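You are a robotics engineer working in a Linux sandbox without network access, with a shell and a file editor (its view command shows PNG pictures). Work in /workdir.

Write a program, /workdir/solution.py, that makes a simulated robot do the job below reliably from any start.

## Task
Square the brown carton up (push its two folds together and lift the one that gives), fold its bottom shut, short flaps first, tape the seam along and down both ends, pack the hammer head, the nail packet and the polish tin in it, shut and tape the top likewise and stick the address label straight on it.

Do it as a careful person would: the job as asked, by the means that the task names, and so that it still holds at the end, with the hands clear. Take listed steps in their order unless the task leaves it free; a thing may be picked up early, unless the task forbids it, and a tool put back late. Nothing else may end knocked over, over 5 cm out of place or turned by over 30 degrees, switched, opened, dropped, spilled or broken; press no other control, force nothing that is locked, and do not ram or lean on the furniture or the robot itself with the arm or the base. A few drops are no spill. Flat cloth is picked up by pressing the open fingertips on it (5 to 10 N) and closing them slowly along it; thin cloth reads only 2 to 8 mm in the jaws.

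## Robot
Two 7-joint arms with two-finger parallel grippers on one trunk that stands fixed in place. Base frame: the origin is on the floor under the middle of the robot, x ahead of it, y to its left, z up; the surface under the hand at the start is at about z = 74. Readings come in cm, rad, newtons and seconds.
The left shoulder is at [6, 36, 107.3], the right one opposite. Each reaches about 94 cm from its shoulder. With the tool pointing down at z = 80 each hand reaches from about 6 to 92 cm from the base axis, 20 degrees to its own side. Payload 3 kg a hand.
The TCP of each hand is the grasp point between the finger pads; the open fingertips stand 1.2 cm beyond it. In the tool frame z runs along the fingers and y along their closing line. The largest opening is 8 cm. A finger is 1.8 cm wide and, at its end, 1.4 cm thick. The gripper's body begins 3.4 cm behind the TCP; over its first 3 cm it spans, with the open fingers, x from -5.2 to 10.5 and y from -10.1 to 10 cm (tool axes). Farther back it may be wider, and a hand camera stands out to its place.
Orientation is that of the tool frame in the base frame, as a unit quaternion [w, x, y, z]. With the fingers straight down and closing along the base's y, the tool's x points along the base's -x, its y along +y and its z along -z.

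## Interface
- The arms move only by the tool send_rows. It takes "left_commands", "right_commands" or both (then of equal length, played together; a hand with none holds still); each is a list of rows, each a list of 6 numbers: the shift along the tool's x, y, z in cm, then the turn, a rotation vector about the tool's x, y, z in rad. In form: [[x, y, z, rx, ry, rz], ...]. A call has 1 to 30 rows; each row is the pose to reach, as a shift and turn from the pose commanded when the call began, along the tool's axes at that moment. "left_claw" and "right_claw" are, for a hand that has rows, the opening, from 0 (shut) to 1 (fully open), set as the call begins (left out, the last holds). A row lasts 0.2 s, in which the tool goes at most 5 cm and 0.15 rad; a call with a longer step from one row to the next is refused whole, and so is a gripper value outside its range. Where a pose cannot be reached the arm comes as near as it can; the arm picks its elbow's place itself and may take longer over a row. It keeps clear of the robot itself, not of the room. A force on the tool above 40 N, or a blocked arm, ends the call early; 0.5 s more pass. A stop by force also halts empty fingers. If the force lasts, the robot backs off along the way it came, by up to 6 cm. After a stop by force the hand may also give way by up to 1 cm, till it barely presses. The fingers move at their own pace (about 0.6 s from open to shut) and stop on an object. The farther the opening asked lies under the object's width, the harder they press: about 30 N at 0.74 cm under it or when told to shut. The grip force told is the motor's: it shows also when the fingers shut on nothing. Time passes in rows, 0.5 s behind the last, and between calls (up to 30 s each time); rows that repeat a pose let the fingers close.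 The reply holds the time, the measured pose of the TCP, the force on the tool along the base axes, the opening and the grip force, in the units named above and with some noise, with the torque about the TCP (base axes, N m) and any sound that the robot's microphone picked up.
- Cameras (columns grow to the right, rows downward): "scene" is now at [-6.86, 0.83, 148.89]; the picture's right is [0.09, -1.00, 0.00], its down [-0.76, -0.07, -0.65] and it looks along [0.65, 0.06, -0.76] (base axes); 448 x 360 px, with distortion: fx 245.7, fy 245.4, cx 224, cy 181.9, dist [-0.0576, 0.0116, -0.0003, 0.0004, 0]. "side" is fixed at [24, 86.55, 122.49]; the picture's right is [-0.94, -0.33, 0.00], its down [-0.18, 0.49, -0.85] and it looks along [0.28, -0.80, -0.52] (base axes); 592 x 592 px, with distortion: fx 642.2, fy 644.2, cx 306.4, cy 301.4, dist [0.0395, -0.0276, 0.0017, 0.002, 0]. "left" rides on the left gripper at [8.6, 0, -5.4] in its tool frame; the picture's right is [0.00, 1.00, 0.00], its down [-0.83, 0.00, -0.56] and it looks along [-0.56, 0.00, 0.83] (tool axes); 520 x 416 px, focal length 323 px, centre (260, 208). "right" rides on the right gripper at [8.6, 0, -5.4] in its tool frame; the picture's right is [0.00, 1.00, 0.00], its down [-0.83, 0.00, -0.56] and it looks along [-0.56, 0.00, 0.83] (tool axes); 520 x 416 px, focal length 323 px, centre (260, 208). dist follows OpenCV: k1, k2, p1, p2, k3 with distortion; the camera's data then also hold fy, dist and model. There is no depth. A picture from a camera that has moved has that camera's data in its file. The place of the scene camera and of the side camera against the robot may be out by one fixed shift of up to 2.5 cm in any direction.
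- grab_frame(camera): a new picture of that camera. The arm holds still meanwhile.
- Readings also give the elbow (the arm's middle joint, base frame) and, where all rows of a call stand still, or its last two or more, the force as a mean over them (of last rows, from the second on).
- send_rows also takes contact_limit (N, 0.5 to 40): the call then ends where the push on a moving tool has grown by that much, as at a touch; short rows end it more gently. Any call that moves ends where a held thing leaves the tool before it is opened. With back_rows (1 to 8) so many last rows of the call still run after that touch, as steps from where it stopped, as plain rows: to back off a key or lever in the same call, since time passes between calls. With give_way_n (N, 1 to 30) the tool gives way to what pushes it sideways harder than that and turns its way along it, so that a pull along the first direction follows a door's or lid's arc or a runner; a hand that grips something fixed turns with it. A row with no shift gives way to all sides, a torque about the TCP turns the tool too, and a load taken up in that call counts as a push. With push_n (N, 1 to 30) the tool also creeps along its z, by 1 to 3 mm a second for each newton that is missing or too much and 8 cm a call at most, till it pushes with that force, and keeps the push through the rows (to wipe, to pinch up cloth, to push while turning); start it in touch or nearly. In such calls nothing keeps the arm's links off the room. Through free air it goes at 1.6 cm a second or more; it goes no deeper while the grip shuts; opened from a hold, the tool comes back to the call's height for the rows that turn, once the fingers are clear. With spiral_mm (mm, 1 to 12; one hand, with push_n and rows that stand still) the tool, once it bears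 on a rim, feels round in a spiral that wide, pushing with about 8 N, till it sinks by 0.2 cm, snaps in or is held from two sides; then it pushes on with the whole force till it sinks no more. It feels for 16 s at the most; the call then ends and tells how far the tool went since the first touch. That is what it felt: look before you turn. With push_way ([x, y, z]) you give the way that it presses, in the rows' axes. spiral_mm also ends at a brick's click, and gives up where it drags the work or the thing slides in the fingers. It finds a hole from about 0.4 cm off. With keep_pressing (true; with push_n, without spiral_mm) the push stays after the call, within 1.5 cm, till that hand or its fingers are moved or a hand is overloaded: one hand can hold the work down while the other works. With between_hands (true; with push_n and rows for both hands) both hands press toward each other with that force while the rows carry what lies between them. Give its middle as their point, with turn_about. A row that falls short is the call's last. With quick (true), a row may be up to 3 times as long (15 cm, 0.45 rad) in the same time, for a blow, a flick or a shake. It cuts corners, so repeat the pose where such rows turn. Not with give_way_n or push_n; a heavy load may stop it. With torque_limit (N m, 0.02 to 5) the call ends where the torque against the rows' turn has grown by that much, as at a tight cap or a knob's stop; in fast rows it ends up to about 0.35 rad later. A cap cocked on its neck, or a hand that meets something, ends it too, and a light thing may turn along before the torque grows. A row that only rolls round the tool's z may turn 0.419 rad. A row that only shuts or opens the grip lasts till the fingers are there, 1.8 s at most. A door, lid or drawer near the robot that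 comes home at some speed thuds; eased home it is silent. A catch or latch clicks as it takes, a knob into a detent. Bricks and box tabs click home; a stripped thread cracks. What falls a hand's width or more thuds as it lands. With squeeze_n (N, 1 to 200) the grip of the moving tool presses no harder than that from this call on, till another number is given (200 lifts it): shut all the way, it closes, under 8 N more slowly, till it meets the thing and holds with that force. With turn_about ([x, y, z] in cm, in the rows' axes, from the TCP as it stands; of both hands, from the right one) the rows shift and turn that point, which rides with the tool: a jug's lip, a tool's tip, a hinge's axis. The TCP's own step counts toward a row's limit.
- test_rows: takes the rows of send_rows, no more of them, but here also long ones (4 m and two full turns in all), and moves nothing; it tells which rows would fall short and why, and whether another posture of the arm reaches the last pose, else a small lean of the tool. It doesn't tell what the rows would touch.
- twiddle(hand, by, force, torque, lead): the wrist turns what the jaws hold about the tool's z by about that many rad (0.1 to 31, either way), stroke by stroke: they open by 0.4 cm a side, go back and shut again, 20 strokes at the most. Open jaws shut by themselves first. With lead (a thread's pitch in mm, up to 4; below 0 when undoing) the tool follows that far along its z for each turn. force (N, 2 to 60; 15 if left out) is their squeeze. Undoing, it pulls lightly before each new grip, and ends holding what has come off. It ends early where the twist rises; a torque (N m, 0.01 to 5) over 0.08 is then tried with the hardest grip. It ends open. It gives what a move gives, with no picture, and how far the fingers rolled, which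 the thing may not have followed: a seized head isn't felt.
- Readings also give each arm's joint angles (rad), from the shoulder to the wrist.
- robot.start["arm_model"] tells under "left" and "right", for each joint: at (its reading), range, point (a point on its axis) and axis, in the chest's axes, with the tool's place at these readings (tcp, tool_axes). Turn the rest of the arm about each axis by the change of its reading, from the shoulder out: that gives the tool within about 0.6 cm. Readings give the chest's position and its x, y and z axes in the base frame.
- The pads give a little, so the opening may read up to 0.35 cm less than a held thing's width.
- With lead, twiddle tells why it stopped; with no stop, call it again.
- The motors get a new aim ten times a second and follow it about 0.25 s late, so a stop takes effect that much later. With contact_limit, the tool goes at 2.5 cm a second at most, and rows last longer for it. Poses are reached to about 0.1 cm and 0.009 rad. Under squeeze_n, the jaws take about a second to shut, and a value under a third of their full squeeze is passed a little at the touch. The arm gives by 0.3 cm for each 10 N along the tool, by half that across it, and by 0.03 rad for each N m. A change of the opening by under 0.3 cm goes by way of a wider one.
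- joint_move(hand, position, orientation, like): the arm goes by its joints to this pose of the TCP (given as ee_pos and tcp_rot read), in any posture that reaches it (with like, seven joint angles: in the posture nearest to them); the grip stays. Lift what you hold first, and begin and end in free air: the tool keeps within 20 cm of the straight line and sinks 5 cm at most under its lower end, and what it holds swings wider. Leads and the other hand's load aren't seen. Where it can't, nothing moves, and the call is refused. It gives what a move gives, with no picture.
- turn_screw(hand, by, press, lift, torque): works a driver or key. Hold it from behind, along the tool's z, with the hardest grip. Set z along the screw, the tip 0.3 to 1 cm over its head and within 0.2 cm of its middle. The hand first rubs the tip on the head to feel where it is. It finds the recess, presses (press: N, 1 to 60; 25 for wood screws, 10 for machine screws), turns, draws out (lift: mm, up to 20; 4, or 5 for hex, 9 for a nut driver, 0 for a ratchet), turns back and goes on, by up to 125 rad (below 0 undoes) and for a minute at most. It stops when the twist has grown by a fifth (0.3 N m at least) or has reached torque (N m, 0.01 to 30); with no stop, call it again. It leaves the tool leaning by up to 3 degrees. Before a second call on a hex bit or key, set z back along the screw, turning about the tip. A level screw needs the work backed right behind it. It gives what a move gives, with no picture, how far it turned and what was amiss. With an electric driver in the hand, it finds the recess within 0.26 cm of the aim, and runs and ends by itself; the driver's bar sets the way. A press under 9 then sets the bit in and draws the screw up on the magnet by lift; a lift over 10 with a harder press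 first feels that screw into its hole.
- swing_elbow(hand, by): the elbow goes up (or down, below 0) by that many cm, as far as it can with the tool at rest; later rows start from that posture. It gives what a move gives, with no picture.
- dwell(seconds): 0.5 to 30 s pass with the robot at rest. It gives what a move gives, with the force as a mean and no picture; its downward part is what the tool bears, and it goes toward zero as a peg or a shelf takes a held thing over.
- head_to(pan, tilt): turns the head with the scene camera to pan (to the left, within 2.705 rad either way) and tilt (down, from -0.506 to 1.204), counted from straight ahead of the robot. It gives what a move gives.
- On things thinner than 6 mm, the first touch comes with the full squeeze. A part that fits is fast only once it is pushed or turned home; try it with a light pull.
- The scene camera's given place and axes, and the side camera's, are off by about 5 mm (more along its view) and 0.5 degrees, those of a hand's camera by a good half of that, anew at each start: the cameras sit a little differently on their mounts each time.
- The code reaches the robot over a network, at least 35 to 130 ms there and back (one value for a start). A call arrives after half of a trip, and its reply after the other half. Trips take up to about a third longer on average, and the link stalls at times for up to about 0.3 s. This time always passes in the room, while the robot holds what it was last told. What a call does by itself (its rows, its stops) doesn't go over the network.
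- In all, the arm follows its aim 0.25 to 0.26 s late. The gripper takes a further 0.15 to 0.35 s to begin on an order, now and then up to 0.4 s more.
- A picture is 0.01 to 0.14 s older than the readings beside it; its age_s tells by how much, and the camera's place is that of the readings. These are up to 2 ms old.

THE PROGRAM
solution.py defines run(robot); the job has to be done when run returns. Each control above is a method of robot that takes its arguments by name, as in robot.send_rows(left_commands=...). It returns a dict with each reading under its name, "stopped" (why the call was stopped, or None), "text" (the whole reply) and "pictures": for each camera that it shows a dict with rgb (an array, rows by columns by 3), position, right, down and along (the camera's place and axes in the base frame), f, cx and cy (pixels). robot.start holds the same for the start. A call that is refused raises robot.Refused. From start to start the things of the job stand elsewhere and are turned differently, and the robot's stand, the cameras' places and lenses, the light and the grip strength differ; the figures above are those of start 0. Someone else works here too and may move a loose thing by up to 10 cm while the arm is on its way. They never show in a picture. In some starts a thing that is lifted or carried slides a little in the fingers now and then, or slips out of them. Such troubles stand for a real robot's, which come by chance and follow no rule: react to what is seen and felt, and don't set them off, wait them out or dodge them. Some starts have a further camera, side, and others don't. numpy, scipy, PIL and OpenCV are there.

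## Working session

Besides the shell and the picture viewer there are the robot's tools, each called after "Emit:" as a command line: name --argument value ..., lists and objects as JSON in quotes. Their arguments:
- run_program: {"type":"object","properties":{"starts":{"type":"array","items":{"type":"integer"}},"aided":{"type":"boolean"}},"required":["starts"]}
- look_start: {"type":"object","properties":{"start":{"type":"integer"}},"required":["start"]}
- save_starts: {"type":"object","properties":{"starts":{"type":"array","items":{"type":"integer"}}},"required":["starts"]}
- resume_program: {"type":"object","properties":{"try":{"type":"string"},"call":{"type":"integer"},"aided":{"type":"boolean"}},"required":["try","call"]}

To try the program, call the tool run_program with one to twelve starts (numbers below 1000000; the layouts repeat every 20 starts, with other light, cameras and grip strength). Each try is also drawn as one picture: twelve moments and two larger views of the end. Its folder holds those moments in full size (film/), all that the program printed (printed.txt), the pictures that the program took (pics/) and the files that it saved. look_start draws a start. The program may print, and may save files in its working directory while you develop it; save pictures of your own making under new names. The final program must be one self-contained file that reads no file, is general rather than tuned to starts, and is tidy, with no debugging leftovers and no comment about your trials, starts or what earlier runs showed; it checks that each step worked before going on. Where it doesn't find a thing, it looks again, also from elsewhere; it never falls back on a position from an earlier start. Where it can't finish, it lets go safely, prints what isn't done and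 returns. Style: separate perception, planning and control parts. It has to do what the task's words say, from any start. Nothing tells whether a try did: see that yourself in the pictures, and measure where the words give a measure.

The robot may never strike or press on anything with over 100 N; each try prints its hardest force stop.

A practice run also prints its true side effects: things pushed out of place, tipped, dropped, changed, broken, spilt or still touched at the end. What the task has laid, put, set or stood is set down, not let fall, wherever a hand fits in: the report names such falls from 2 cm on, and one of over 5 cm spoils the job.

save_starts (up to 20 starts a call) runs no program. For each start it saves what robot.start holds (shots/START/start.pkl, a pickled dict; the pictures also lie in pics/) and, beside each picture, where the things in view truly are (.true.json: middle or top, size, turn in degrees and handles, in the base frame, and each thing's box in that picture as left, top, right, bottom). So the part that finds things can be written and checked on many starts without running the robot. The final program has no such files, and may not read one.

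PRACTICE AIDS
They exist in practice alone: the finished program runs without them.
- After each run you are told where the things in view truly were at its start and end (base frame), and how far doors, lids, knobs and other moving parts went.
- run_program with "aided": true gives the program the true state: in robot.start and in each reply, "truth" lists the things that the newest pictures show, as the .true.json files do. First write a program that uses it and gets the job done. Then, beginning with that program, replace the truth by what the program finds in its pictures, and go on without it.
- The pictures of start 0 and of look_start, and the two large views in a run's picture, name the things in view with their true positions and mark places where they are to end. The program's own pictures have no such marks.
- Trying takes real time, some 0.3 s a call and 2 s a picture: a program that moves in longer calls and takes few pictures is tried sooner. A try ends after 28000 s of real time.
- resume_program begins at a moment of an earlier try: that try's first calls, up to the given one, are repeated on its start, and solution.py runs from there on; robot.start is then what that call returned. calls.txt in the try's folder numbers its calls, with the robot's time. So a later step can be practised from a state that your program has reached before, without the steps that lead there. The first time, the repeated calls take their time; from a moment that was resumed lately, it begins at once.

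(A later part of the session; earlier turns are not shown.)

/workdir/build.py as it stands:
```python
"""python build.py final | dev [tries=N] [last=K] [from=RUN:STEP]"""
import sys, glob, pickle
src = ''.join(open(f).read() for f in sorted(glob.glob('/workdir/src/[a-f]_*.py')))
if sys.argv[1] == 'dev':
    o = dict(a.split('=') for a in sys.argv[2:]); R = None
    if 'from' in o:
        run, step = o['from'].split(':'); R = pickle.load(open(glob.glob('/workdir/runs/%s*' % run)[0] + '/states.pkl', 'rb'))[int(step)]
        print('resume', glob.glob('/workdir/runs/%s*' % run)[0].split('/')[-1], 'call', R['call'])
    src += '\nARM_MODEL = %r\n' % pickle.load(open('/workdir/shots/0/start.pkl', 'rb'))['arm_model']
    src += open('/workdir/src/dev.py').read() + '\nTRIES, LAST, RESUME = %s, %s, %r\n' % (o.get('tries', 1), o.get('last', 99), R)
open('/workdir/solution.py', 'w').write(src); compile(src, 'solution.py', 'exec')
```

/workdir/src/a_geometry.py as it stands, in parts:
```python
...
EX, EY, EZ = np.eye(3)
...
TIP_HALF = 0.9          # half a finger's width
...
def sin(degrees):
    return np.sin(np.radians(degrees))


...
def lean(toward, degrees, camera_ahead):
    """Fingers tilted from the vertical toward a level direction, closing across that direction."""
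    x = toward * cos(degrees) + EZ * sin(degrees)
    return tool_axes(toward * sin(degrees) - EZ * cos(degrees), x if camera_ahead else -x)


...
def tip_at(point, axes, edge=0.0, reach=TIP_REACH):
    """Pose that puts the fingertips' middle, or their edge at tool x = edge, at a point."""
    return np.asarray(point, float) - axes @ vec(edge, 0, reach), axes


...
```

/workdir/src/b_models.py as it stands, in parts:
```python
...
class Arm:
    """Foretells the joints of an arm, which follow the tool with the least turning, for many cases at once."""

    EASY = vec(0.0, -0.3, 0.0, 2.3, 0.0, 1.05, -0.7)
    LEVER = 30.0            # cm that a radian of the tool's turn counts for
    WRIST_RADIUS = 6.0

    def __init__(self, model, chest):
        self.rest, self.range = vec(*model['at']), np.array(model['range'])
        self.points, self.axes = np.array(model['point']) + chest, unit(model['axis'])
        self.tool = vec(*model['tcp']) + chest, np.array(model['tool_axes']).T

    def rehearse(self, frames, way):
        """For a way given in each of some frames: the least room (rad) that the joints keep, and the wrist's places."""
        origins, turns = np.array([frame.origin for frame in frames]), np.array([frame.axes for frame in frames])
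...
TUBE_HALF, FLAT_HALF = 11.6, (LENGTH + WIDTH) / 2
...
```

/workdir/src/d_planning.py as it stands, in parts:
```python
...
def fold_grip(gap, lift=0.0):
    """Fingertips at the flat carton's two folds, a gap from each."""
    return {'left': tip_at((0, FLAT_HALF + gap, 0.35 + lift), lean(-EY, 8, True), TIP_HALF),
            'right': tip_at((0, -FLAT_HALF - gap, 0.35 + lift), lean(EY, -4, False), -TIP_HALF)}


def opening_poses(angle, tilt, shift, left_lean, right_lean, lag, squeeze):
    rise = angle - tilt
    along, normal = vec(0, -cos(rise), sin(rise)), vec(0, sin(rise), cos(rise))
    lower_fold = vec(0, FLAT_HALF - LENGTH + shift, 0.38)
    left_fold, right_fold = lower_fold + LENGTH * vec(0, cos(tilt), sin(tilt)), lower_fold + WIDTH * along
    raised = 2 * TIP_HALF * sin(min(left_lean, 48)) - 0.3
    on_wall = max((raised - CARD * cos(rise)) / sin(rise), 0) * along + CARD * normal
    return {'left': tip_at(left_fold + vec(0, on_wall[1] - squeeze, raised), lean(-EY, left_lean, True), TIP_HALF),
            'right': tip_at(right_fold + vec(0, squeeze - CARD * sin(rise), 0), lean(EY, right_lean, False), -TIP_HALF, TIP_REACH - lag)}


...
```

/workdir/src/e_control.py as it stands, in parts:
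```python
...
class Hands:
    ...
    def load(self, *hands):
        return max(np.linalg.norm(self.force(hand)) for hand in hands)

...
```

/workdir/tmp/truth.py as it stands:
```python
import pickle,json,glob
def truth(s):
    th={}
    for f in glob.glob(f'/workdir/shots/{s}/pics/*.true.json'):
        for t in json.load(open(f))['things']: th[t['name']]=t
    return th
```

Emit:
run_program --starts '[0,5,3]' --aided true

```text
start 0: the program ran to its end; ended at 85 s after 37 calls; force stops 1, the hardest at 40 N; side effects: order carton right is still touched; order carton left is still touched; picture: runs/046_start0/film.png
truly, at the start (base frame, cm): brown carton middle [51.0, 19.0, 74.2], turned -90.0 degrees; hammer head middle [41.1, 45.2, 75.5], turned -103.0 degrees; brown carton inside top [47.0, 19.0, 81.3], turned -90.0 degrees; nail packet middle [50.7, 35.5, 75.4], turned -49.0 degrees; polish tin middle [45.3, -30.5, 75.6], turned -61.0 degrees; address label middle [61.3, 43.0, 81.5], turned -90.0 degrees; brown carton back top flap middle [59.1, 5.0, 75.1], turned to 0.0 degrees (shut 90.0, open 0.0); brown carton back wall middle [51.0, 5.0, 75.1], turned to 178.0 degrees (shut 90.0, open 0.0); red tape gun middle [57.4, -16.6, 76.9], turned 10.0 degrees; brown carton back bottom flap middle [42.9, 5.0, 75.1], turned to 0.0 degrees (shut 90.0, open 0.0); brown carton front top flap middle [59.1, 19.0, 74.2], turned to 0.0 degrees (shut 90.0, open 0.0); brown carton left top flap middle [58.7, 22.0, 74.8], turned to 0.0 degrees (shut 90.0, open 0.0); brown carton left wall middle [51.0, 22.0, 74.8], turned to 2.0 degrees (shut 90.0, open 0.0); brown carton left bottom flap middle [43.3, 22.0, 74.8], turned to 0.0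 degrees (shut 90.0, open 0.0); brown carton front bottom flap middle [42.9, 19.0, 74.2], turned to 0.0 degrees (shut 90.0, open 0.0); label feeder middle [65.1, 43.0, 77.7], turned -90.0 degrees
truly, at the end (base frame, cm): brown carton middle [43.3, 17.0, 74.4], turned -95.0 degrees; hammer head middle [41.1, 45.2, 75.5], turned -103.0 degrees; brown carton inside top [39.4, 17.5, 81.6], turned -95.0 degrees; nail packet middle [48.5, 44.2, 75.4], turned -49.0 degrees; polish tin middle [45.3, -30.5, 75.6], turned -61.0 degrees; address label middle [61.3, 43.0, 81.5], turned -90.0 degrees; brown carton left wall middle [43.6, 20.9, 77.8], turned to 26.7 degrees (shut 90.0, open 0.0); brown carton right wall middle [42.0, 0.8, 77.9], turned to 26.7 degrees (shut 90.0, open 0.0); brown carton left top flap middle [51.4, 20.3, 77.8], turned to 0.0 degrees (shut 90.0, open 0.0); brown carton back wall middle [42.3, 4.7, 81.3], turned to 153.3 degrees (shut 90.0, open 0.0); brown carton left bottom flap middle [35.9, 21.5, 77.8], turned to 0.0 degrees (shut 90.0, open 0.0); brown carton right top flap middle [49.7, 0.2, 77.9], turned to 0.0 degrees (shut 90.0, open 0.0); brown carton right bottom flap middle [34.3, 1.4, 77.9], turned to 0.0 degrees (shut 90.0, open 0.0); brown carton front top flap middle [51.4, 16.3, 74.4], turned to 0.2 degrees (shut 90.0, open 0.0); brown carton back top flap middle [50.4, 4.0, 81.3], turned to 0.0 degrees (shut 90.0, open 0.0); brown carton back bottom flap middle [34.2, 5.4, 81.3], turned to 0.0 degrees (shut 90.0, open 0.0)
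truly, parts that move: brown carton back top flap turns from 90 (shut) to 0 (open) degrees: 0 at the start, 0 to 0 on the way, 0 at the end; brown carton back wall turns from 90 (shut) to 0 (open) degrees: 178 at the start, 151.2 to 178 on the way, 153.3 at the end; brown carton back bottom flap turns from 90 (shut) to 0 (open) degrees: 0 at the start, 0 to 0 on the way, 0 at the end; brown carton front top flap turns from 90 (shut) to 0 (open) degrees: 0 at the start, 0 to 0.2 on the way, 0.2 at the end; brown carton left top flap turns from 90 (shut) to 0 (open) degrees: 0 at the start, 0 to 0 on the way, 0 at the end; brown carton left wall turns from 90 (shut) to 0 (open) degrees: 2 at the start, 2 to 28.8 on the way, 26.7 at the end; brown carton left bottom flap turns from 90 (shut) to 0 (open) degrees: 0 at the start, 0 to 0 on the way, 0 at the end; brown carton front bottom flap turns from 90 (shut) to 0 (open) degrees: 0 at the start, 0 to 0.1 on the way, 0.1 at the end
call 37, square the carton up: a move was stopped (stopped in row 7 (left hand): the force on the tool passed its limit at 40 N (the readings are from after the stop); the commanded pose is now the measured one)

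start 5: the program ran to its end; ended at 65 s after 29 calls; force stops 1, the hardest at 40 N; side effects: order carton right is still touched; order carton left is still touched; picture: runs/046_start5/film.png
truly, at the start (base frame, cm): brown carton middle [56.0, 24.0, 74.2], turned -90.0 degrees; hammer head middle [73.4, 35.5, 75.5], turned -160.0 degrees; brown carton inside top [52.0, 24.0, 81.3], turned -90.0 degrees; nail packet middle [56.1, 49.8, 75.4], turned 142.0 degrees; polish tin middle [55.4, -30.3, 75.6], turned -51.0 degrees; address label middle [66.3, 48.0, 81.5], turned -90.0 degrees; brown carton left bottom flap middle [48.2, 27.0, 74.8], turned to 0.0 degrees (shut 90.0, open 0.0); brown carton back bottom flap middle [47.9, 10.0, 75.1], turned to 0.0 degrees (shut 90.0, open 0.0); brown carton front bottom flap middle [47.9, 24.0, 74.2], turned to 0.0 degrees (shut 90.0, open 0.0); brown carton left wall middle [56.0, 27.0, 74.8], turned to 2.0 degrees (shut 90.0, open 0.0); brown carton back wall middle [56.0, 10.0, 75.1], turned to 178.0 degrees (shut 90.0, open 0.0); label feeder middle [70.1, 48.0, 77.7], turned -90.0 degrees; brown carton left top flap middle [63.7, 27.0, 74.8], turned to 0.0 degrees (shut 90.0, open 0.0); brown carton back top flap middle [64.1, 10.0, 75.1], turned to 0.0 degrees (shut 90.0, open 0.0); brown carton front top flap middle [64.1, 24.0, 74.2], turned to 0.0 degrees (shut 90.0, open 0.0); red tape gun middle [62.4, -11.6, 76.9], turned 10.0 degrees
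truly, at the end (base frame, cm): brown carton middle [47.1, 26.7, 74.3], turned -89.0 degrees; hammer head middle [73.4, 35.5, 75.5], turned -160.0 degrees; brown carton inside top [43.1, 26.7, 81.5], turned -89.0 degrees; nail packet middle [56.1, 49.8, 75.4], turned 142.0 degrees; polish tin middle [55.4, -30.3, 75.6], turned -51.0 degrees; address label middle [66.3, 48.0, 81.5], turned -90.0 degrees; brown carton left wall middle [47.0, 30.6, 77.8], turned to 26.8 degrees (shut 90.0, open 0.0); brown carton right wall middle [47.4, 10.4, 77.8], turned to 26.8 degrees (shut 90.0, open 0.0); brown carton left top flap middle [54.8, 30.7, 77.8], turned to 0.0 degrees (shut 90.0, open 0.0); brown carton left bottom flap middle [39.3, 30.4, 77.8], turned to 0.0 degrees (shut 90.0, open 0.0); brown carton back wall middle [47.3, 14.3, 81.2], turned to 153.2 degrees (shut 90.0, open 0.0); brown carton right bottom flap middle [39.6, 10.3, 77.7], turned to 0.0 degrees (shut 90.0, open 0.0); brown carton right top flap middle [55.1, 10.5, 77.8], turned to 0.0 degrees (shut 90.0, open 0.0); brown carton back bottom flap middle [39.2, 14.2, 81.2], turned to 0.0 degrees (shut 90.0, open 0.0); brown carton front top flap middle [55.2, 26.8, 74.3], turned to 0.1 degrees (shut 90.0, open 0.0); brown carton back top flap middle [55.4, 14.4, 81.2], turned to 0.0 degrees (shut 90.0, open 0.0)
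truly, parts that move: brown carton left bottom flap turns from 90 (shut) to 0 (open) degrees: 0 at the start, 0 to 0 on the way, 0 at the end; brown carton back bottom flap turns from 90 (shut) to 0 (open) degrees: 0 at the start, 0 to 0 on the way, 0 at the end; brown carton front bottom flap turns from 90 (shut) to 0 (open) degrees: 0 at the start, 0 to 0.1 on the way, 0.1 at the end; brown carton left wall turns from 90 (shut) to 0 (open) degrees: 2 at the start, 2 to 29.1 on the way, 26.8 at the end; brown carton back wall turns from 90 (shut) to 0 (open) degrees: 178 at the start, 150.9 to 178 on the way, 153.2 at the end; brown carton left top flap turns from 90 (shut) to 0 (open) degrees: 0 at the start, 0 to 0 on the way, 0 at the end; brown carton back top flap turns from 90 (shut) to 0 (open) degrees: 0 at the start, 0 to 0 on the way, 0 at the end; brown carton front top flap turns from 90 (shut) to 0 (open) degrees: 0 at the start, 0 to 0.1 on the way, 0.1 at the end
call 29, square the carton up: a move was stopped (stopped in row 3 (left hand): the force on the tool passed its limit at 40 N (the readings are from after the stop); the commanded pose is now the measured one)

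start 3: the program ran to its end; ended at 41 s after 15 calls; force stops 1, the hardest at 40 N; side effects: none; picture: runs/046_start3/film.png
truly, at the start (base frame, cm): brown carton middle [53.9, 8.7, 74.2], turned -58.0 degrees; hammer head middle [56.1, 37.5, 75.5], turned 76.0 degrees; brown carton inside top [50.5, 6.6, 81.3], turned -58.0 degrees; nail packet middle [43.3, 29.8, 75.4], turned -48.0 degrees; polish tin middle [42.1, -49.7, 75.6], turned -179.0 degrees; address label middle [62.7, 34.2, 81.5], turned -90.0 degrees; label feeder middle [66.5, 34.3, 77.7], turned -90.0 degrees; brown carton left top flap middle [58.8, 15.3, 74.8], turned to 0.0 degrees (shut 90.0, open 0.0); brown carton back bottom flap middle [54.3, -7.5, 75.1], turned to 0.0 degrees (shut 90.0, open 0.0); brown carton right bottom flap middle [56.3, -9.8, 74.4], turned to -0.0 degrees (shut 90.0, open 0.0); brown carton front top flap middle [60.8, 13.0, 74.2], turned to 0.0 degrees (shut 90.0, open 0.0); brown carton back wall middle [61.3, -3.2, 75.1], turned to 178.0 degrees (shut 90.0, open 0.0); brown carton left wall middle [52.3, 11.2, 74.8], turned to 2.0 degrees (shut 90.0, open 0.0); red tape gun middle [57.4, -26.6, 76.9], turned 10.0 degrees; brown carton right wall middle [62.9, -5.8, 74.4], turned to 2.0 degrees (shut 90.0, open 0.0); brown carton front bottom flap middle [47.0, 4.4, 74.2], turned to 0.0 degrees (shut 90.0, open 0.0)
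truly, at the end (base frame, cm): brown carton middle [53.9, 8.7, 74.2], turned -58.0 degrees; hammer head middle [56.1, 37.5, 75.5], turned 76.0 degrees; brown carton inside top [50.5, 6.6, 81.3], turned -58.0 degrees; nail packet middle [46.3, 35.1, 75.4], turned -49.0 degrees; polish tin middle [42.1, -49.7, 75.6], turned -179.0 degrees; address label middle [62.7, 34.2, 81.5], turned -90.0 degrees; label feeder middle [66.5, 34.3, 77.7], turned -90.0 degrees; brown carton left top flap middle [58.8, 15.3, 74.8], turned to 0.0 degrees (shut 90.0, open 0.0); brown carton left wall middle [52.3, 11.2, 74.8], turned to 2.0 degrees (shut 90.0, open 0.0); brown carton front top flap middle [60.8, 13.0, 74.2], turned to 0.0 degrees (shut 90.0, open 0.0); brown carton left bottom flap middle [45.7, 7.1, 74.8], turned to 0.0 degrees (shut 90.0, open 0.0); brown carton front bottom flap middle [47.0, 4.4, 74.2], turned to 0.0 degrees (shut 90.0, open 0.0); brown carton back top flap middle [68.2, 1.1, 75.1], turned to 0.0 degrees (shut 90.0, open 0.0); brown carton back wall middle [61.3, -3.2, 75.1], turned to 178.0 degrees (shut 90.0, open 0.0); brown carton right top flap middle [69.4, -1.7, 74.4], turned to -0.0 degrees (shut 90.0, open 0.0); brown carton back bottom flap middle [54.3, -7.5, 75.1], turned to 0.0 degrees (shut 90.0, open 0.0)
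truly, parts that move: brown carton left top flap turns from 90 (shut) to 0 (open) degrees: 0 at the start, 0 to 0 on the way, 0 at the end; brown carton back bottom flap turns from 90 (shut) to 0 (open) degrees: 0 at the start, 0 to 0 on the way, 0 at the end; brown carton right bottom flap turns from 90 (shut) to 0 (open) degrees: -0 at the start, -0 to -0 on the way, -0 at the end; brown carton front top flap turns from 90 (shut) to 0 (open) degrees: 0 at the start, 0 to 0 on the way, 0 at the end; brown carton back wall turns from 90 (shut) to 0 (open) degrees: 178 at the start, 178 to 178 on the way, 178 at the end; brown carton left wall turns from 90 (shut) to 0 (open) degrees: 2 at the start, 2 to 2 on the way, 2 at the end; brown carton right wall turns from 90 (shut) to 0 (open) degrees: 2 at the start, 2 to 2 on the way, 2 at the end; brown carton front bottom flap turns from 90 (shut) to 0 (open) degrees: 0 at the start, 0 to 0 on the way, 0 at the end
call 15, lay the flat carton in a free place: a move was stopped (stopped in row 8 (right hand): the force on the tool passed its limit at 40 N (the readings are from after the stop); the commanded pose is now the measured one)
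```

```bash
cd /workdir && sed -n '/^== 2/,$p' runs/046_start0/log.txt | cut -c1-260
```

```text
== 2 square the carton up site (43.0,14.0,-5.0)
30 s2 send   L[44.9 33.2 2.3] F[0. 0. 0.1] T0.05 w4.76 R[41.6 -4.8 2.2] F[0.6 0.7 0.1] T0.03 w4.79  
31 s2 send   L[44.8 32.6 1.3] F[0.1 0.2 0. ] T0.08 w4.76 R[41.7 -4.2 1.4] F[0.1 0. -0.9] T0.02 w4.79  
32 s2 send   L[44.9 32.1 1.4] F[0.1 7.4 -0.5] T0.10 w4.78 R[41.8 -3.7 1.4] F[-0.4 -7.5 0.9] T0.01 w4.79  
33 s2 send   L[44.8 32.1 1.4] F[0.4 6.7 -1.3] T0.07 w4.78 R[41.8 -3.6 2.5] F[-0.2 -6.5 -0.2] T0.04 w4.79  
34 s2 send   L[44.9 31.9 1.4] F[1.5 29.9 0. ] T0.46 w4.78 R[41.8 -3.6 2.4] F[-2.3 -30.1  1. ] T0.31 w4.79  
35 s2 send   L[44.8 32.  1.4] F[0.8 17.5 0.3] T0.28 w4.78 R[41.8 -3.6 2.5] F[-1.9 -18.4  0.7] T0.12 w4.79  
36 s2 send   L[44.8 32.2 1.3] F[-0.4 6.3 -1.4] T0.15 w4.76 R[41.8 -2.  7.7] F[-0.9 -6.7 2. ] T0.04 w4.79  
37 s2 send   L[0.1 17.  1.3] F[-2.9 3.3 6.6] T0.15 w4.76 R[-0.2 -17.5  7.9] F[-0. -4.6 0.5] T0.06 w4.79 stopped in row 7 (left hand): the force on the tool passed its limit at 40 N (the readings are from after the stop); the commanded pose is now the measured 
   TROUBLE a move was stopped (stopped in row 7 (left hand): the force on the tool passed its limit at 40 N (the readings are from after the stop); the commanded pose is now the measured one) ['square_up', 'move']
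```

```bash
cd /workdir && sed -n '/^== 2/,$p' runs/046_start5/log.txt | cut -c1-200; sed -n '/^== 1/,$p' runs/046_start3/log.txt | cut -c1-260; ls runs/046_start3/film; cat tmp/pk.py; cat tmp/lib.py
```

```text
== 2 square the carton up site (47.0,20.0,0.0)
22 s2 send   L[47. 39.2 2. ] F[-0.3 -0.4 -0.7] T0.02 w4.79 R[47.3 1.2 2. ] F[0. 0.1 0.6] T0.03 w4.78  
23 s2 send   L[47. 38.8 1.3] F[-0.3 5.7 5.3] T0.21 w4.79 R[47.3 1.8 1.3] F[0.  0.5 -0.7] T0.04 w4.78  
24 s2 send   L[47. 38.1 1.3] F[-0.7 9.4 2. ] T0.15 w4.79 R[47.4 2.2 1.3] F[-0.1 -8.9 1.5] T0.03 w4.78  
25 s2 send   L[47. 38.1 1.3] F[0.3 9.4 2.6] T0.15 w4.79 R[47.4 2.3 2.4] F[-0.1 -9.6 0.2] T0.06 w4.78  
26 s2 send   L[47.1 38.  1.3] F[0.4 32. -1. ] T0.40 w4.79 R[47.5 2.2 2.3] F[ 0.7 -30.9  2.9] T0.34 w4.78  
27 s2 send   L[47.1 38.  1.3] F[-0.6 19.3 1.7] T0.26 w4.79 R[47.5 2.3 2.4] F[-0.6 -18.  1.5] T0.13 w4.78  
28 s2 send   L[47. 38.2 1.4] F[-1.  7.4 3.5] T0.11 w4.79 R[47.3 3.9 7.6] F[-0.4 -8.5 2.1] T0.09 w4.78  
29 s2 send   L[-0. 20.6 1.3] F[-1.2 4.2 0.4] T0.10 w4.82 R[-0.1 -13.9  7.6] F[0.4 -4.  0.3] T0.13 w4.79 stopped in row 3 (left hand): the force on the tool passed its limit at 40 N (the readings are f
   TROUBLE a move was stopped (stopped in row 3 (left hand): the force on the tool passed its limit at 40 N (the readings are from after the stop); the commanded pose is now the measured one) ['square
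== 1 lay the flat carton in a free place site None
10 s1 send   L[43.9 54. 35. ] F[0. 0. 0.5] T0.03 w8.00  
11 s1 send   R[43.7 29.5 17.2] F[0.  0. -0.2] T0.02 w8.00  
12 s1 picture right
   found nail packet (43.3,29.7,131.5) [([43.3, 29.8], -48.0, 0)]
13 s1 send   R[43.9 29.6 4.8] F[0.5 0.2 0.1] T0.04 w0.00  
14 s1 send p  R[43.9 29.6 4.2] F[-2.5 -2.8 9.3] T0.13 w0.00  
15 s1 send p  R[47.1 35.2 4.2] F[0.5 -0.3 0.9] T0.05 w1.43 stopped in row 8 (right hand): the force on the tool passed its limit at 40 N (the readings are from after the stop); the commanded pose is now the measured one ['right hand out of reach, approached as
   TROUBLE a move was stopped (stopped in row 8 (right hand): the force on the tool passed its limit at 40 N (the readings are from after the stop); the commanded pose is now the measured one) ['lay_out', 'clear_away', 'drag', 'push', 'move']
00_0s.png
01_0s.png
02_6s.png
03_6s.png
04_6s.png
05_31s.png
06_31s.png
07_37s.png
08_37s.png
09_37s.png
10_41s.png
11_41s.png
import pickle,glob,cv2,numpy as np,sys,json,os
def load(f):
    d=json.load(open(f[:-4]+'.json')); d={k:np.array(v) if isinstance(v,list) else v for k,v in d.items()}; d['rgb']=cv2.imread(f)[...,::-1].copy(); d['name']=f; d['cam']=f[:-4].split('_')[-1]; return d
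def pics(run):
    """hand-camera pictures of a run in order; with stage/truth when the harness saved them"""
    r=glob.glob('/workdir/runs/%s*'%run)[0]
    P=[load(f) for f in sorted(glob.glob(r+'/pics/*.png'),key=lambda f:(int(f.split('/')[-1].split('_')[0]),f)) if 'left' in f or 'right' in f]
    if os.path.exists(r+'/shots.pkl'):
        M=pickle.load(open(r+'/shots.pkl','rb'))
        for p,m in zip(P[::-1],M[::-1]): p.update(m)
    return P
def mont(ims,cols,sc=1,names=None,out='/workdir/tmp/m.png'):
    h=max(i.shape[0] for i in ims); w=max(i.shape[1] for i in ims); T=[]
    for k,i in enumerate(ims):
        t=np.zeros((h,w,3),np.uint8); t[:i.shape[0],:i.shape[1]]=i[...,::-1] if i.ndim==3 else i[...,None]
        t=cv2.resize(t,None,fx=sc,fy=sc,interpolation=cv2.INTER_CUBIC if sc>1 else cv2.INTER_AREA)
        if names: cv2.putText(t,names[k],(3,14),0,0.45,(0,255,255),1)
        T.append(t)
    while len(T)%cols: T.append(T[0]*0)
    cv2.imwrite(out,np.vstack([np.hstack(T[i:i+cols]) for i in range(0,len(T),cols)]))
def show(P,cols,sc): mont([p['rgb'] for p in P],cols,sc,['%s %s %s'%(p['name'].split('/')[-3][:3],p.get('call',p['name'].split('/')[-1][:-4]),p.get('stage','')) for p in P])
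import sys,time,pickle,glob,os; sys.path.insert(0,'/workdir/tmp')
from pk import *
from truth import truth
exec(''.join(open(f).read() for f in sorted(glob.glob('/workdir/src/[a-f]_*.py'))))
np.set_printoptions(precision=2,suppress=True,linewidth=200)
def prep(P,n=8):
    V=[View.of(p['cam'],p) for p in P]; C=Cameras(V[:n],74.0); return [C.develop(v) for v in V]
def draw(v,parts,im=None,col=(0,255,0)):
    im=v.rgb.copy() if im is None else im
    c,_=cv2.findContours(silhouette(v,parts),cv2.RETR_LIST,cv2.CHAIN_APPROX_NONE); cv2.drawContours(im,c,-1,col,1); return im
def fs(f): return 'None' if f is None else '(%.1f,%.1f,%.1f)'%(*f.origin[:2],f.yaw)
```

View /workdir/runs/046_start3/film.png

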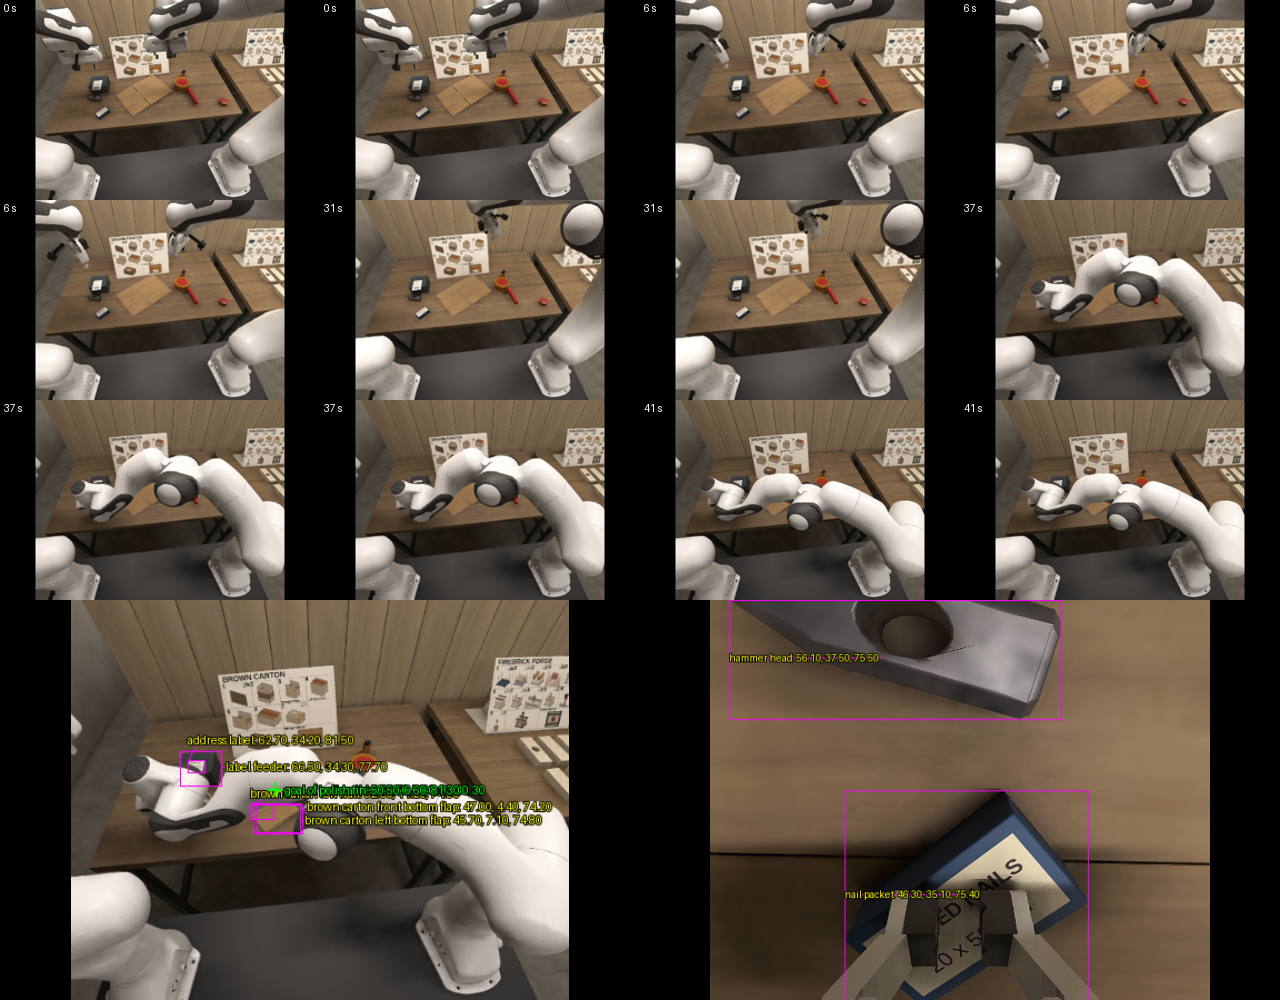

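View /workdir/runs/046_start5/film.png

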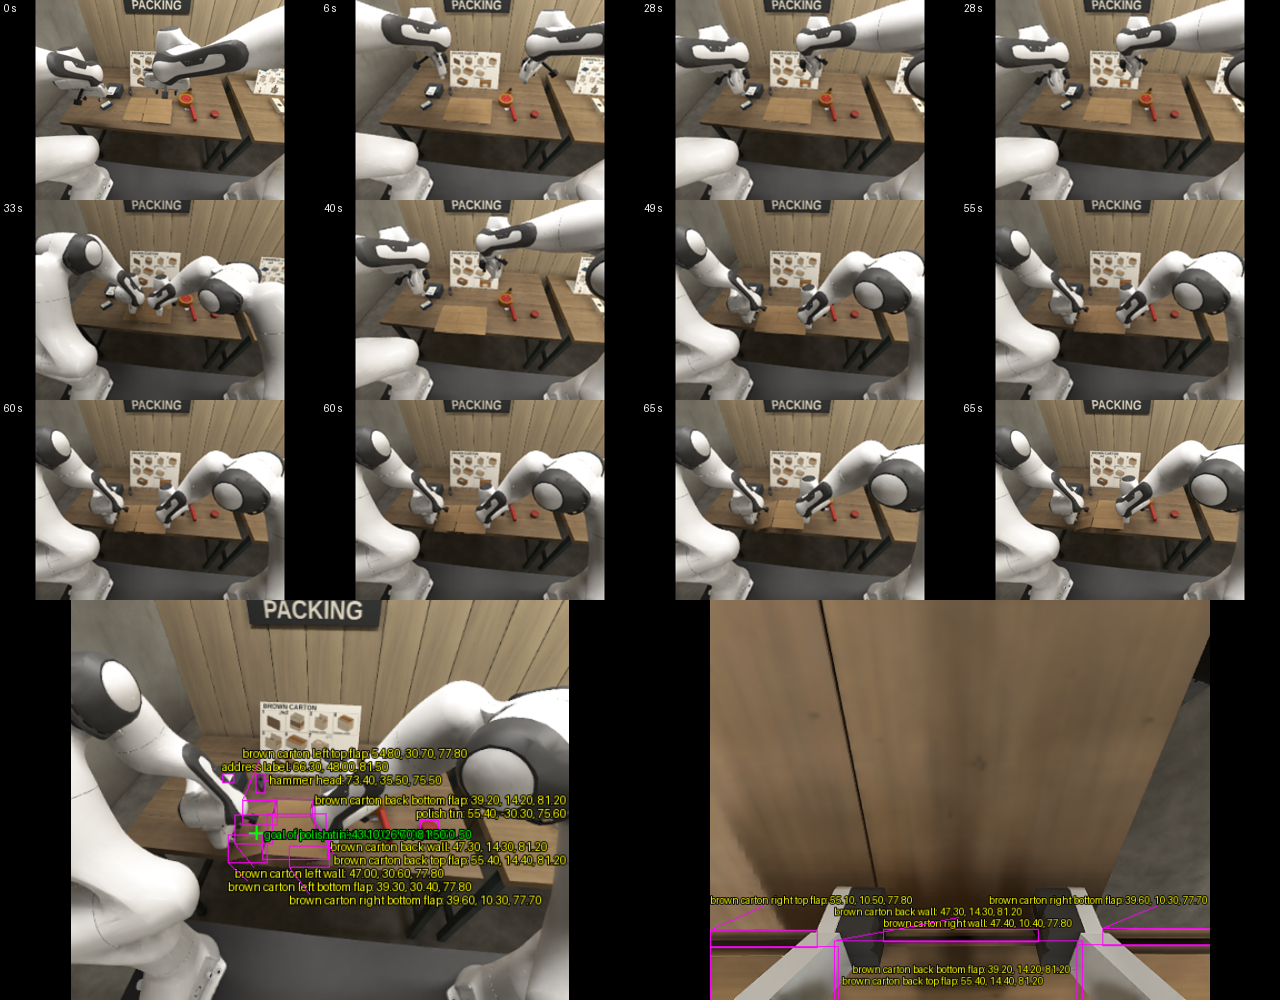

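```bash
cd /workdir && python - <<'E'
p='src/d_planning.py'; s=open(p).read()
s=s.replace("raised = 2 * TIP_HALF * sin(min(left_lean, 48)) - 0.3","raised = 2 * TIP_HALF * sin(min(left_lean, 48)) - np.interp(angle, (7, 24), (0.22, 0.05))")
s=s.replace("tip_at((0, FLAT_HALF + gap, 0.35 + lift), lean(-EY, 8, True), TIP_HALF)","tip_at((0, FLAT_HALF + gap, 0.42 + lift), lean(-EY, 8, True), TIP_HALF)")
open(p,'w').write(s)
p='src/b_models.py'; s=open(p).read()
s=s.replace("""        self.points, self.axes = np.array""","""        self.range[3, 0] = self.STRETCHED
        self.points, self.axes = np.array""")
s=s.replace("""    WRIST_RADIUS = 6.0
""","""    STRETCHED = 0.8         # rad of the elbow, below which the arm is too straight to be guided well
    WRIST_RADIUS = 6.0
""")
open(p,'w').write(s)
E
cat tmp/dry.py; python -c "
import pickle;m=pickle.load(open('shots/0/start.pkl','rb'))['arm_model'];print(m['right']['range'],m['left']['range'])"; python build.py dev
```

```text
"""kinematic dry run of the Job with ideal perception: joint margins and clearances per step"""
exec(open('/workdir/tmp/post.py').read())
LAY=pickle.load(open('/workdir/tmp/layouts.pkl','rb')); S0=pickle.load(open('/workdir/shots/0/start.pkl','rb'))
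TH={t.name:t for t in (HAMMER,PACKET,TIN,GUN,FEEDER,LEAFLET,FLAT)}
def check(c,complaint): pass
def segdist(a,b,c,d):
    t=np.linspace(0,1,7)[:,None]; A=a+(b-a)*t; B=c+(d-c)*t; return np.linalg.norm(A[:,None]-B[None],axis=2).min()
class Bot: start=S0; Refused=ValueError
class DryHands(Hands):
    def __init__(s,robot):
        super().__init__(robot); s.q={h:vec(*S0[h+'_joint angles']) for h in SIDE}; s.w={h:8. for h in SIDE}; s.rec={}; s.tag=''; s.rows=0; s.clear=True; s.trace=[]
    def note(s,key,v,extra=''):
        r=s.rec.setdefault(s.tag,{})
        if v<r.get(key,(99,))[0]: r[key]=(v,extra,s.where())
    def where(s):
        f=sys._getframe()
        while f and not isinstance(f.f_locals.get('self'),Job): f=f.f_back
        if f.f_code.co_name in ('sweep','roll'): f=f.f_back
        return '%s:%d'%(f.f_code.co_name,f.f_lineno-f.f_code.co_firstlineno)
    def pose(s,h): return s.aim[h] if hasattr(s,'aim') else super().pose(h)
    def force(s,h): return s.job.carton.frame.axes@vec(5.2,0,0) if s.job.held and s.job.carton and s.job.roller()[2]<s.job.carton.stance.top else np.zeros(3)
    def width(s,h): return s.w[h]
    def heard(s,x): return 'cut' if abs(s.aim['right'][1][2,0])>cos(42) else ''
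    def wait(s,t): s.rows+=t*5
    def view(s,h): return None
    def unwind(s,h):
        s.q[h]=ik(h,*s.aim[h],Arm.EASY)[0] if s.job.always or np.abs(s.q[h][[2,4]]).max()>0.5 else s.q[h]
    def move(s,frame=BASE,step=4.5,swing=0.14,hold=1,opening=None,limits=None,**ways):
        W={h:[frame.pose(p) for p in w] for h,w in ways.items()}
        s.rows+=len(next(iter(s._paths(W,step,swing,hold).values())))+3
        paths=s._paths(W,3.0,0.12,1)
        for h in ways:
            if opening is not None: s.w[h]=opening
        fixed=Obstacles([p for t,F in s.job.places.items() if t in (LEAFLET,FEEDER) or t is GUN and not s.job.gunning for p in F.place(t.bulk)])
        for k in range(len(next(iter(paths.values())))):
            for h in paths:
                s.aim[h]=paths[h][k]; q=globals()['step'](h,s.q[h],s.aim[h],2); m=margin(q); s.note(h[0].upper(),m.min(),'j%d%s'%(m.argmin()+1,'+' if q[m.argmin()]>RG[m.argmin()].mean() else '-'))
                if m.min()<-0.4: q=ik(h,*s.aim[h],Arm.EASY)[0]
                s.q[h]=q; s.trace.append((s.tag,h,q))
            if s.clear and k%2==0:
                B={h:[s.aim[h][0]+b@s.aim[h][1].T for b in hand_boxes(s.w[h])] for h in SIDE}
                if np.linalg.norm(s.aim['left'][0]-s.aim['right'][0])<38: s.note('hands',Obstacles(B['left']).clearance(hand_points(s.aim['right'],s.w['right'])))
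                for h in paths: s.note('fixed',fixed.clearance(hand_points(s.aim[h],s.w[h])),h[0])
                if s.job.held and s.job.gunning: s.note('gun',fixed.clearance(s.aim['right'][0]+(cloud(GUN.bulk)-GUN_GRIP)@upright()@s.aim['right'][1].T))
                L={h:fkj(h,s.q[h])[3] for h in SIDE}; ch={h:[L[h][1],L[h][3],L[h][5],L[h][6],s.aim[h][0]-8*s.aim[h][1][:,2]] for h in SIDE}
                s.note('arms',min(segdist(a,b,c,d) for a,b in zip(ch['left'],ch['left'][1:]) for c,d in zip(ch['right'],ch['right'][1:]))-12)
                for h in paths: s.note('links',min(fixed.clearance(np.linspace(ch[h][1],ch[h][2],5)),fixed.clearance(np.array(ch[h][2:4])),ch[h][2][2]-74,ch[h][3][2]-74)-6,h[0])
        return False
class DryJob(Job):
    always=False; gunning=False
    def view(s,h): return None
    def survey(self):
        self.photograph(SURVEY); P=LAY[self.k]; d=P['d']
        self.places={TH[n]:Frame(vec(*P[n][0],74),P[n][1]) for n in TH}; self.table=np.float32(box((33.5+d[0],103+d[0]),(-50+d[1],66+d[1]),(0,))[[0,1,3,2],None,:2])
    def find_again(s,t,v): return s.places[t]
    def look_at_carton(self): self.look_out(); return []
    def take(s,t,*a): s.gunning=t is GUN; super().take(t,*a)
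    def look_out(s): r=super().look_out(); s.gunning=False; return r
    def choose_site(s,*a): super().choose_site(*a); s.sites=getattr(s,'sites','')+fs(s.site)
    def drag(s,item,good): a=s.places[item]; super().drag(item,good); s.sites+=' drag %s %.0f '%(item.name,a.gap(s.places[item]))
def measure_tape(*a): return 1,(4,4)
def find_thing(*a): return Frame(np.zeros(3))
def dry(k,J=DryJob,clear=True,first=0,last=99):
    j=J(Bot); j.k=k; j.hands=DryHands(Bot); j.hands.job=j; j.hands.clear=clear
    for i,(n,st) in enumerate(j.steps()):
        if i>last or 0<i<first: continue
        j.hands.tag='s%d'%i
        try: st()
        except Exception as e: print('  EXC',n,repr(e)); break
    return j
LIMITS=dict(L=0.12,R=0.12,hands=1.0,fixed=1.0,gun=1.0,arms=0.5,links=0.5)
def report(j):
    print(j.k,LAY[j.k]['d'].round(),'site',j.sites,'t=%ds'%(j.hands.rows/5))
    for t,r in j.hands.rec.items():
        o=['%s %.2f %s %s'%(k,*v) for k,v in r.items() if v[0]<LIMITS[k]]
        if o: print('   ',t,' | '.join(o))
if __name__=='__main__':
    for k in map(int,sys.argv[1:]): report(dry(k))
[[-2.86234, 2.86234], [-1.72788, 1.72788], [-2.86234, 2.86234], [0.10472, 3.03687], [-2.86234, 2.86234], [-0.57596, 3.12414], [-3.64774, 2.07694]] [[-2.86234, 2.86234], [-1.72788, 1.72788], [-2.86234, 2.86234], [0.10472, 3.03687], [-2.86234, 2.86234], [-0.57596, 3.12414], [-3.64774, 2.07694]]
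```

Emit:
run_program --starts '[0,5]' --aided true

```text
start 0: the program ran to its end; ended at 389 s after 120 calls; force stops 0; side effects: order carton back bottom is still touched; order gun is still touched; picture: runs/047_start0/film.png
truly, at the start (base frame, cm): brown carton middle [51.0, 19.0, 74.2], turned -90.0 degrees; hammer head middle [41.1, 45.2, 75.5], turned -103.0 degrees; brown carton inside top [47.0, 19.0, 81.3], turned -90.0 degrees; nail packet middle [50.7, 35.5, 75.4], turned -49.0 degrees; polish tin middle [45.3, -30.5, 75.6], turned -61.0 degrees; address label middle [61.3, 43.0, 81.5], turned -90.0 degrees; brown carton back top flap middle [59.1, 5.0, 75.1], turned to 0.0 degrees (shut 90.0, open 0.0); brown carton back wall middle [51.0, 5.0, 75.1], turned to 178.0 degrees (shut 90.0, open 0.0); red tape gun middle [57.4, -16.6, 76.9], turned 10.0 degrees; brown carton back bottom flap middle [42.9, 5.0, 75.1], turned to 0.0 degrees (shut 90.0, open 0.0); brown carton front top flap middle [59.1, 19.0, 74.2], turned to 0.0 degrees (shut 90.0, open 0.0); brown carton left top flap middle [58.7, 22.0, 74.8], turned to 0.0 degrees (shut 90.0, open 0.0); brown carton left wall middle [51.0, 22.0, 74.8], turned to 2.0 degrees (shut 90.0, open 0.0); brown carton left bottom flap middle [43.3, 22.0, 74.8], turned to 0.0 degrees (shut 90.0, open 0.0); brown carton front bottom flap middle [42.9, 19.0, 74.2], turned to 0.0 degrees (shut 90.0, open 0.0); label feeder middle [65.1, 43.0, 77.7], turned -90.0 degrees
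truly, at the end (base frame, cm): brown carton middle [53.6, 5.1, 85.6], turned 7.0 degrees; hammer head middle [41.1, 45.2, 75.5], turned -103.0 degrees; brown carton inside top [52.7, 12.2, 89.6], turned 7.0 degrees; nail packet middle [48.5, 44.1, 75.4], turned -49.0 degrees; polish tin middle [45.3, -30.5, 75.6], turned -61.0 degrees; address label middle [61.3, 43.0, 81.5], turned -90.0 degrees; brown carton back bottom flap middle [52.9, 15.9, 90.2], turned to 90.5 degrees (shut 90.0, open 0.0); brown carton back wall middle [52.5, 19.4, 85.6], turned to 92.8 degrees (shut 90.0, open 0.0); red tape gun middle [44.6, 13.0, 103.2], turned 2.0 degrees; brown carton right bottom flap middle [59.6, 13.3, 89.4], turned to 96.9 degrees (shut 90.0, open 0.0); brown carton left bottom flap middle [46.5, 11.3, 89.4], turned to 96.6 degrees (shut 90.0, open 0.0); brown carton front bottom flap middle [53.2, 8.7, 90.2], turned to 90.5 degrees (shut 90.0, open 0.0); brown carton back top flap middle [52.5, 19.3, 77.5], turned to 1.6 degrees (shut 90.0, open 0.0); brown carton left wall middle [42.9, 11.0, 85.6], turned to 87.2 degrees (shut 90.0, open 0.0); brown carton left top flap middle [42.9, 11.0, 77.9], turned to 0.0 degrees (shut 90.0, open 0.0); brown carton front top flap middle [53.6, 5.1, 77.5], turned to 0.2 degrees (shut 90.0, open 0.0)
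truly, parts that move: brown carton back top flap turns from 90 (shut) to 0 (open) degrees: 0 at the start, -0.1 to 1.6 on the way, 1.6 at the end; brown carton back wall turns from 90 (shut) to 0 (open) degrees: 178 at the start, 45 to 178 on the way, 92.8 at the end; brown carton back bottom flap turns from 90 (shut) to 0 (open) degrees: 0 at the start, -0.2 to 90.5 on the way, 90.5 at the end; brown carton front top flap turns from 90 (shut) to 0 (open) degrees: 0 at the start, -0.1 to 1.4 on the way, 0.2 at the end; brown carton left top flap turns from 90 (shut) to 0 (open) degrees: 0 at the start, 0 to 0 on the way, 0 at the end; brown carton left wall turns from 90 (shut) to 0 (open) degrees: 2 at the start, 2 to 135 on the way, 87.2 at the end; brown carton left bottom flap turns from 90 (shut) to 0 (open) degrees: 0 at the start, 0 to 159.2 on the way, 96.6 at the end; brown carton front bottom flap turns from 90 (shut) to 0 (open) degrees: 0 at the start, 0 to 90.5 on the way, 90.5 at the end
call 120, shut and tape the bottom: the tape was not cut

start 5: the program ran to its end; ended at 328 s after 99 calls; force stops 0; side effects: order gun is still touched; picture: runs/047_start5/film.png
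truly, at the start (base frame, cm): brown carton middle [56.0, 24.0, 74.2], turned -90.0 degrees; hammer head middle [73.4, 35.5, 75.5], turned -160.0 degrees; brown carton inside top [52.0, 24.0, 81.3], turned -90.0 degrees; nail packet middle [56.1, 49.8, 75.4], turned 142.0 degrees; polish tin middle [55.4, -30.3, 75.6], turned -51.0 degrees; address label middle [66.3, 48.0, 81.5], turned -90.0 degrees; brown carton left bottom flap middle [48.2, 27.0, 74.8], turned to 0.0 degrees (shut 90.0, open 0.0); brown carton back bottom flap middle [47.9, 10.0, 75.1], turned to 0.0 degrees (shut 90.0, open 0.0); brown carton front bottom flap middle [47.9, 24.0, 74.2], turned to 0.0 degrees (shut 90.0, open 0.0); brown carton left wall middle [56.0, 27.0, 74.8], turned to 2.0 degrees (shut 90.0, open 0.0); brown carton back wall middle [56.0, 10.0, 75.1], turned to 178.0 degrees (shut 90.0, open 0.0); label feeder middle [70.1, 48.0, 77.7], turned -90.0 degrees; brown carton left top flap middle [63.7, 27.0, 74.8], turned to 0.0 degrees (shut 90.0, open 0.0); brown carton back top flap middle [64.1, 10.0, 75.1], turned to 0.0 degrees (shut 90.0, open 0.0); brown carton front top flap middle [64.1, 24.0, 74.2], turned to 0.0 degrees (shut 90.0, open 0.0); red tape gun middle [62.4, -11.6, 76.9], turned 10.0 degrees
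truly, at the end (base frame, cm): brown carton middle [35.7, -3.8, 0.2], turned -42.0 degrees; hammer head middle [73.4, 35.5, 75.5], turned -160.0 degrees; nail packet middle [56.1, 49.8, 75.4], turned 142.0 degrees; polish tin middle [55.4, -30.3, 75.6], turned -51.0 degrees; address label middle [66.3, 48.0, 81.5], turned -90.0 degrees; red tape gun middle [42.2, 17.2, 89.7], turned 4.0 degrees; label feeder middle [70.1, 48.0, 77.7], turned -90.0 degrees; leaflet middle [90.9, 17.0, 87.3], turned -90.0 degrees
truly, parts that move: brown carton left bottom flap turns from 90 (shut) to 0 (open) degrees: 0 at the start, 0 to 158.4 on the way, 96.1 at the end; brown carton back bottom flap turns from 90 (shut) to 0 (open) degrees: 0 at the start, -0.2 to 90.5 on the way, 90.5 at the end; brown carton front bottom flap turns from 90 (shut) to 0 (open) degrees: 0 at the start, 0 to 90.6 on the way, 90.5 at the end; brown carton left wall turns from 90 (shut) to 0 (open) degrees: 2 at the start, 2 to 135 on the way, 87.7 at the end; brown carton back wall turns from 90 (shut) to 0 (open) degrees: 178 at the start, 45 to 178 on the way, 92.3 at the end; brown carton left top flap turns from 90 (shut) to 0 (open) degrees: 0 at the start, 0 to 0 on the way, 0 at the end; brown carton back top flap turns from 90 (shut) to 0 (open) degrees: 0 at the start, -1.8 to 1.4 on the way, -1.3 at the end; brown carton front top flap turns from 90 (shut) to 0 (open) degrees: 0 at the start, -0.1 to 1.6 on the way, 1.5 at the end
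call 99, shut and tape the bottom: the right hand fell short
```

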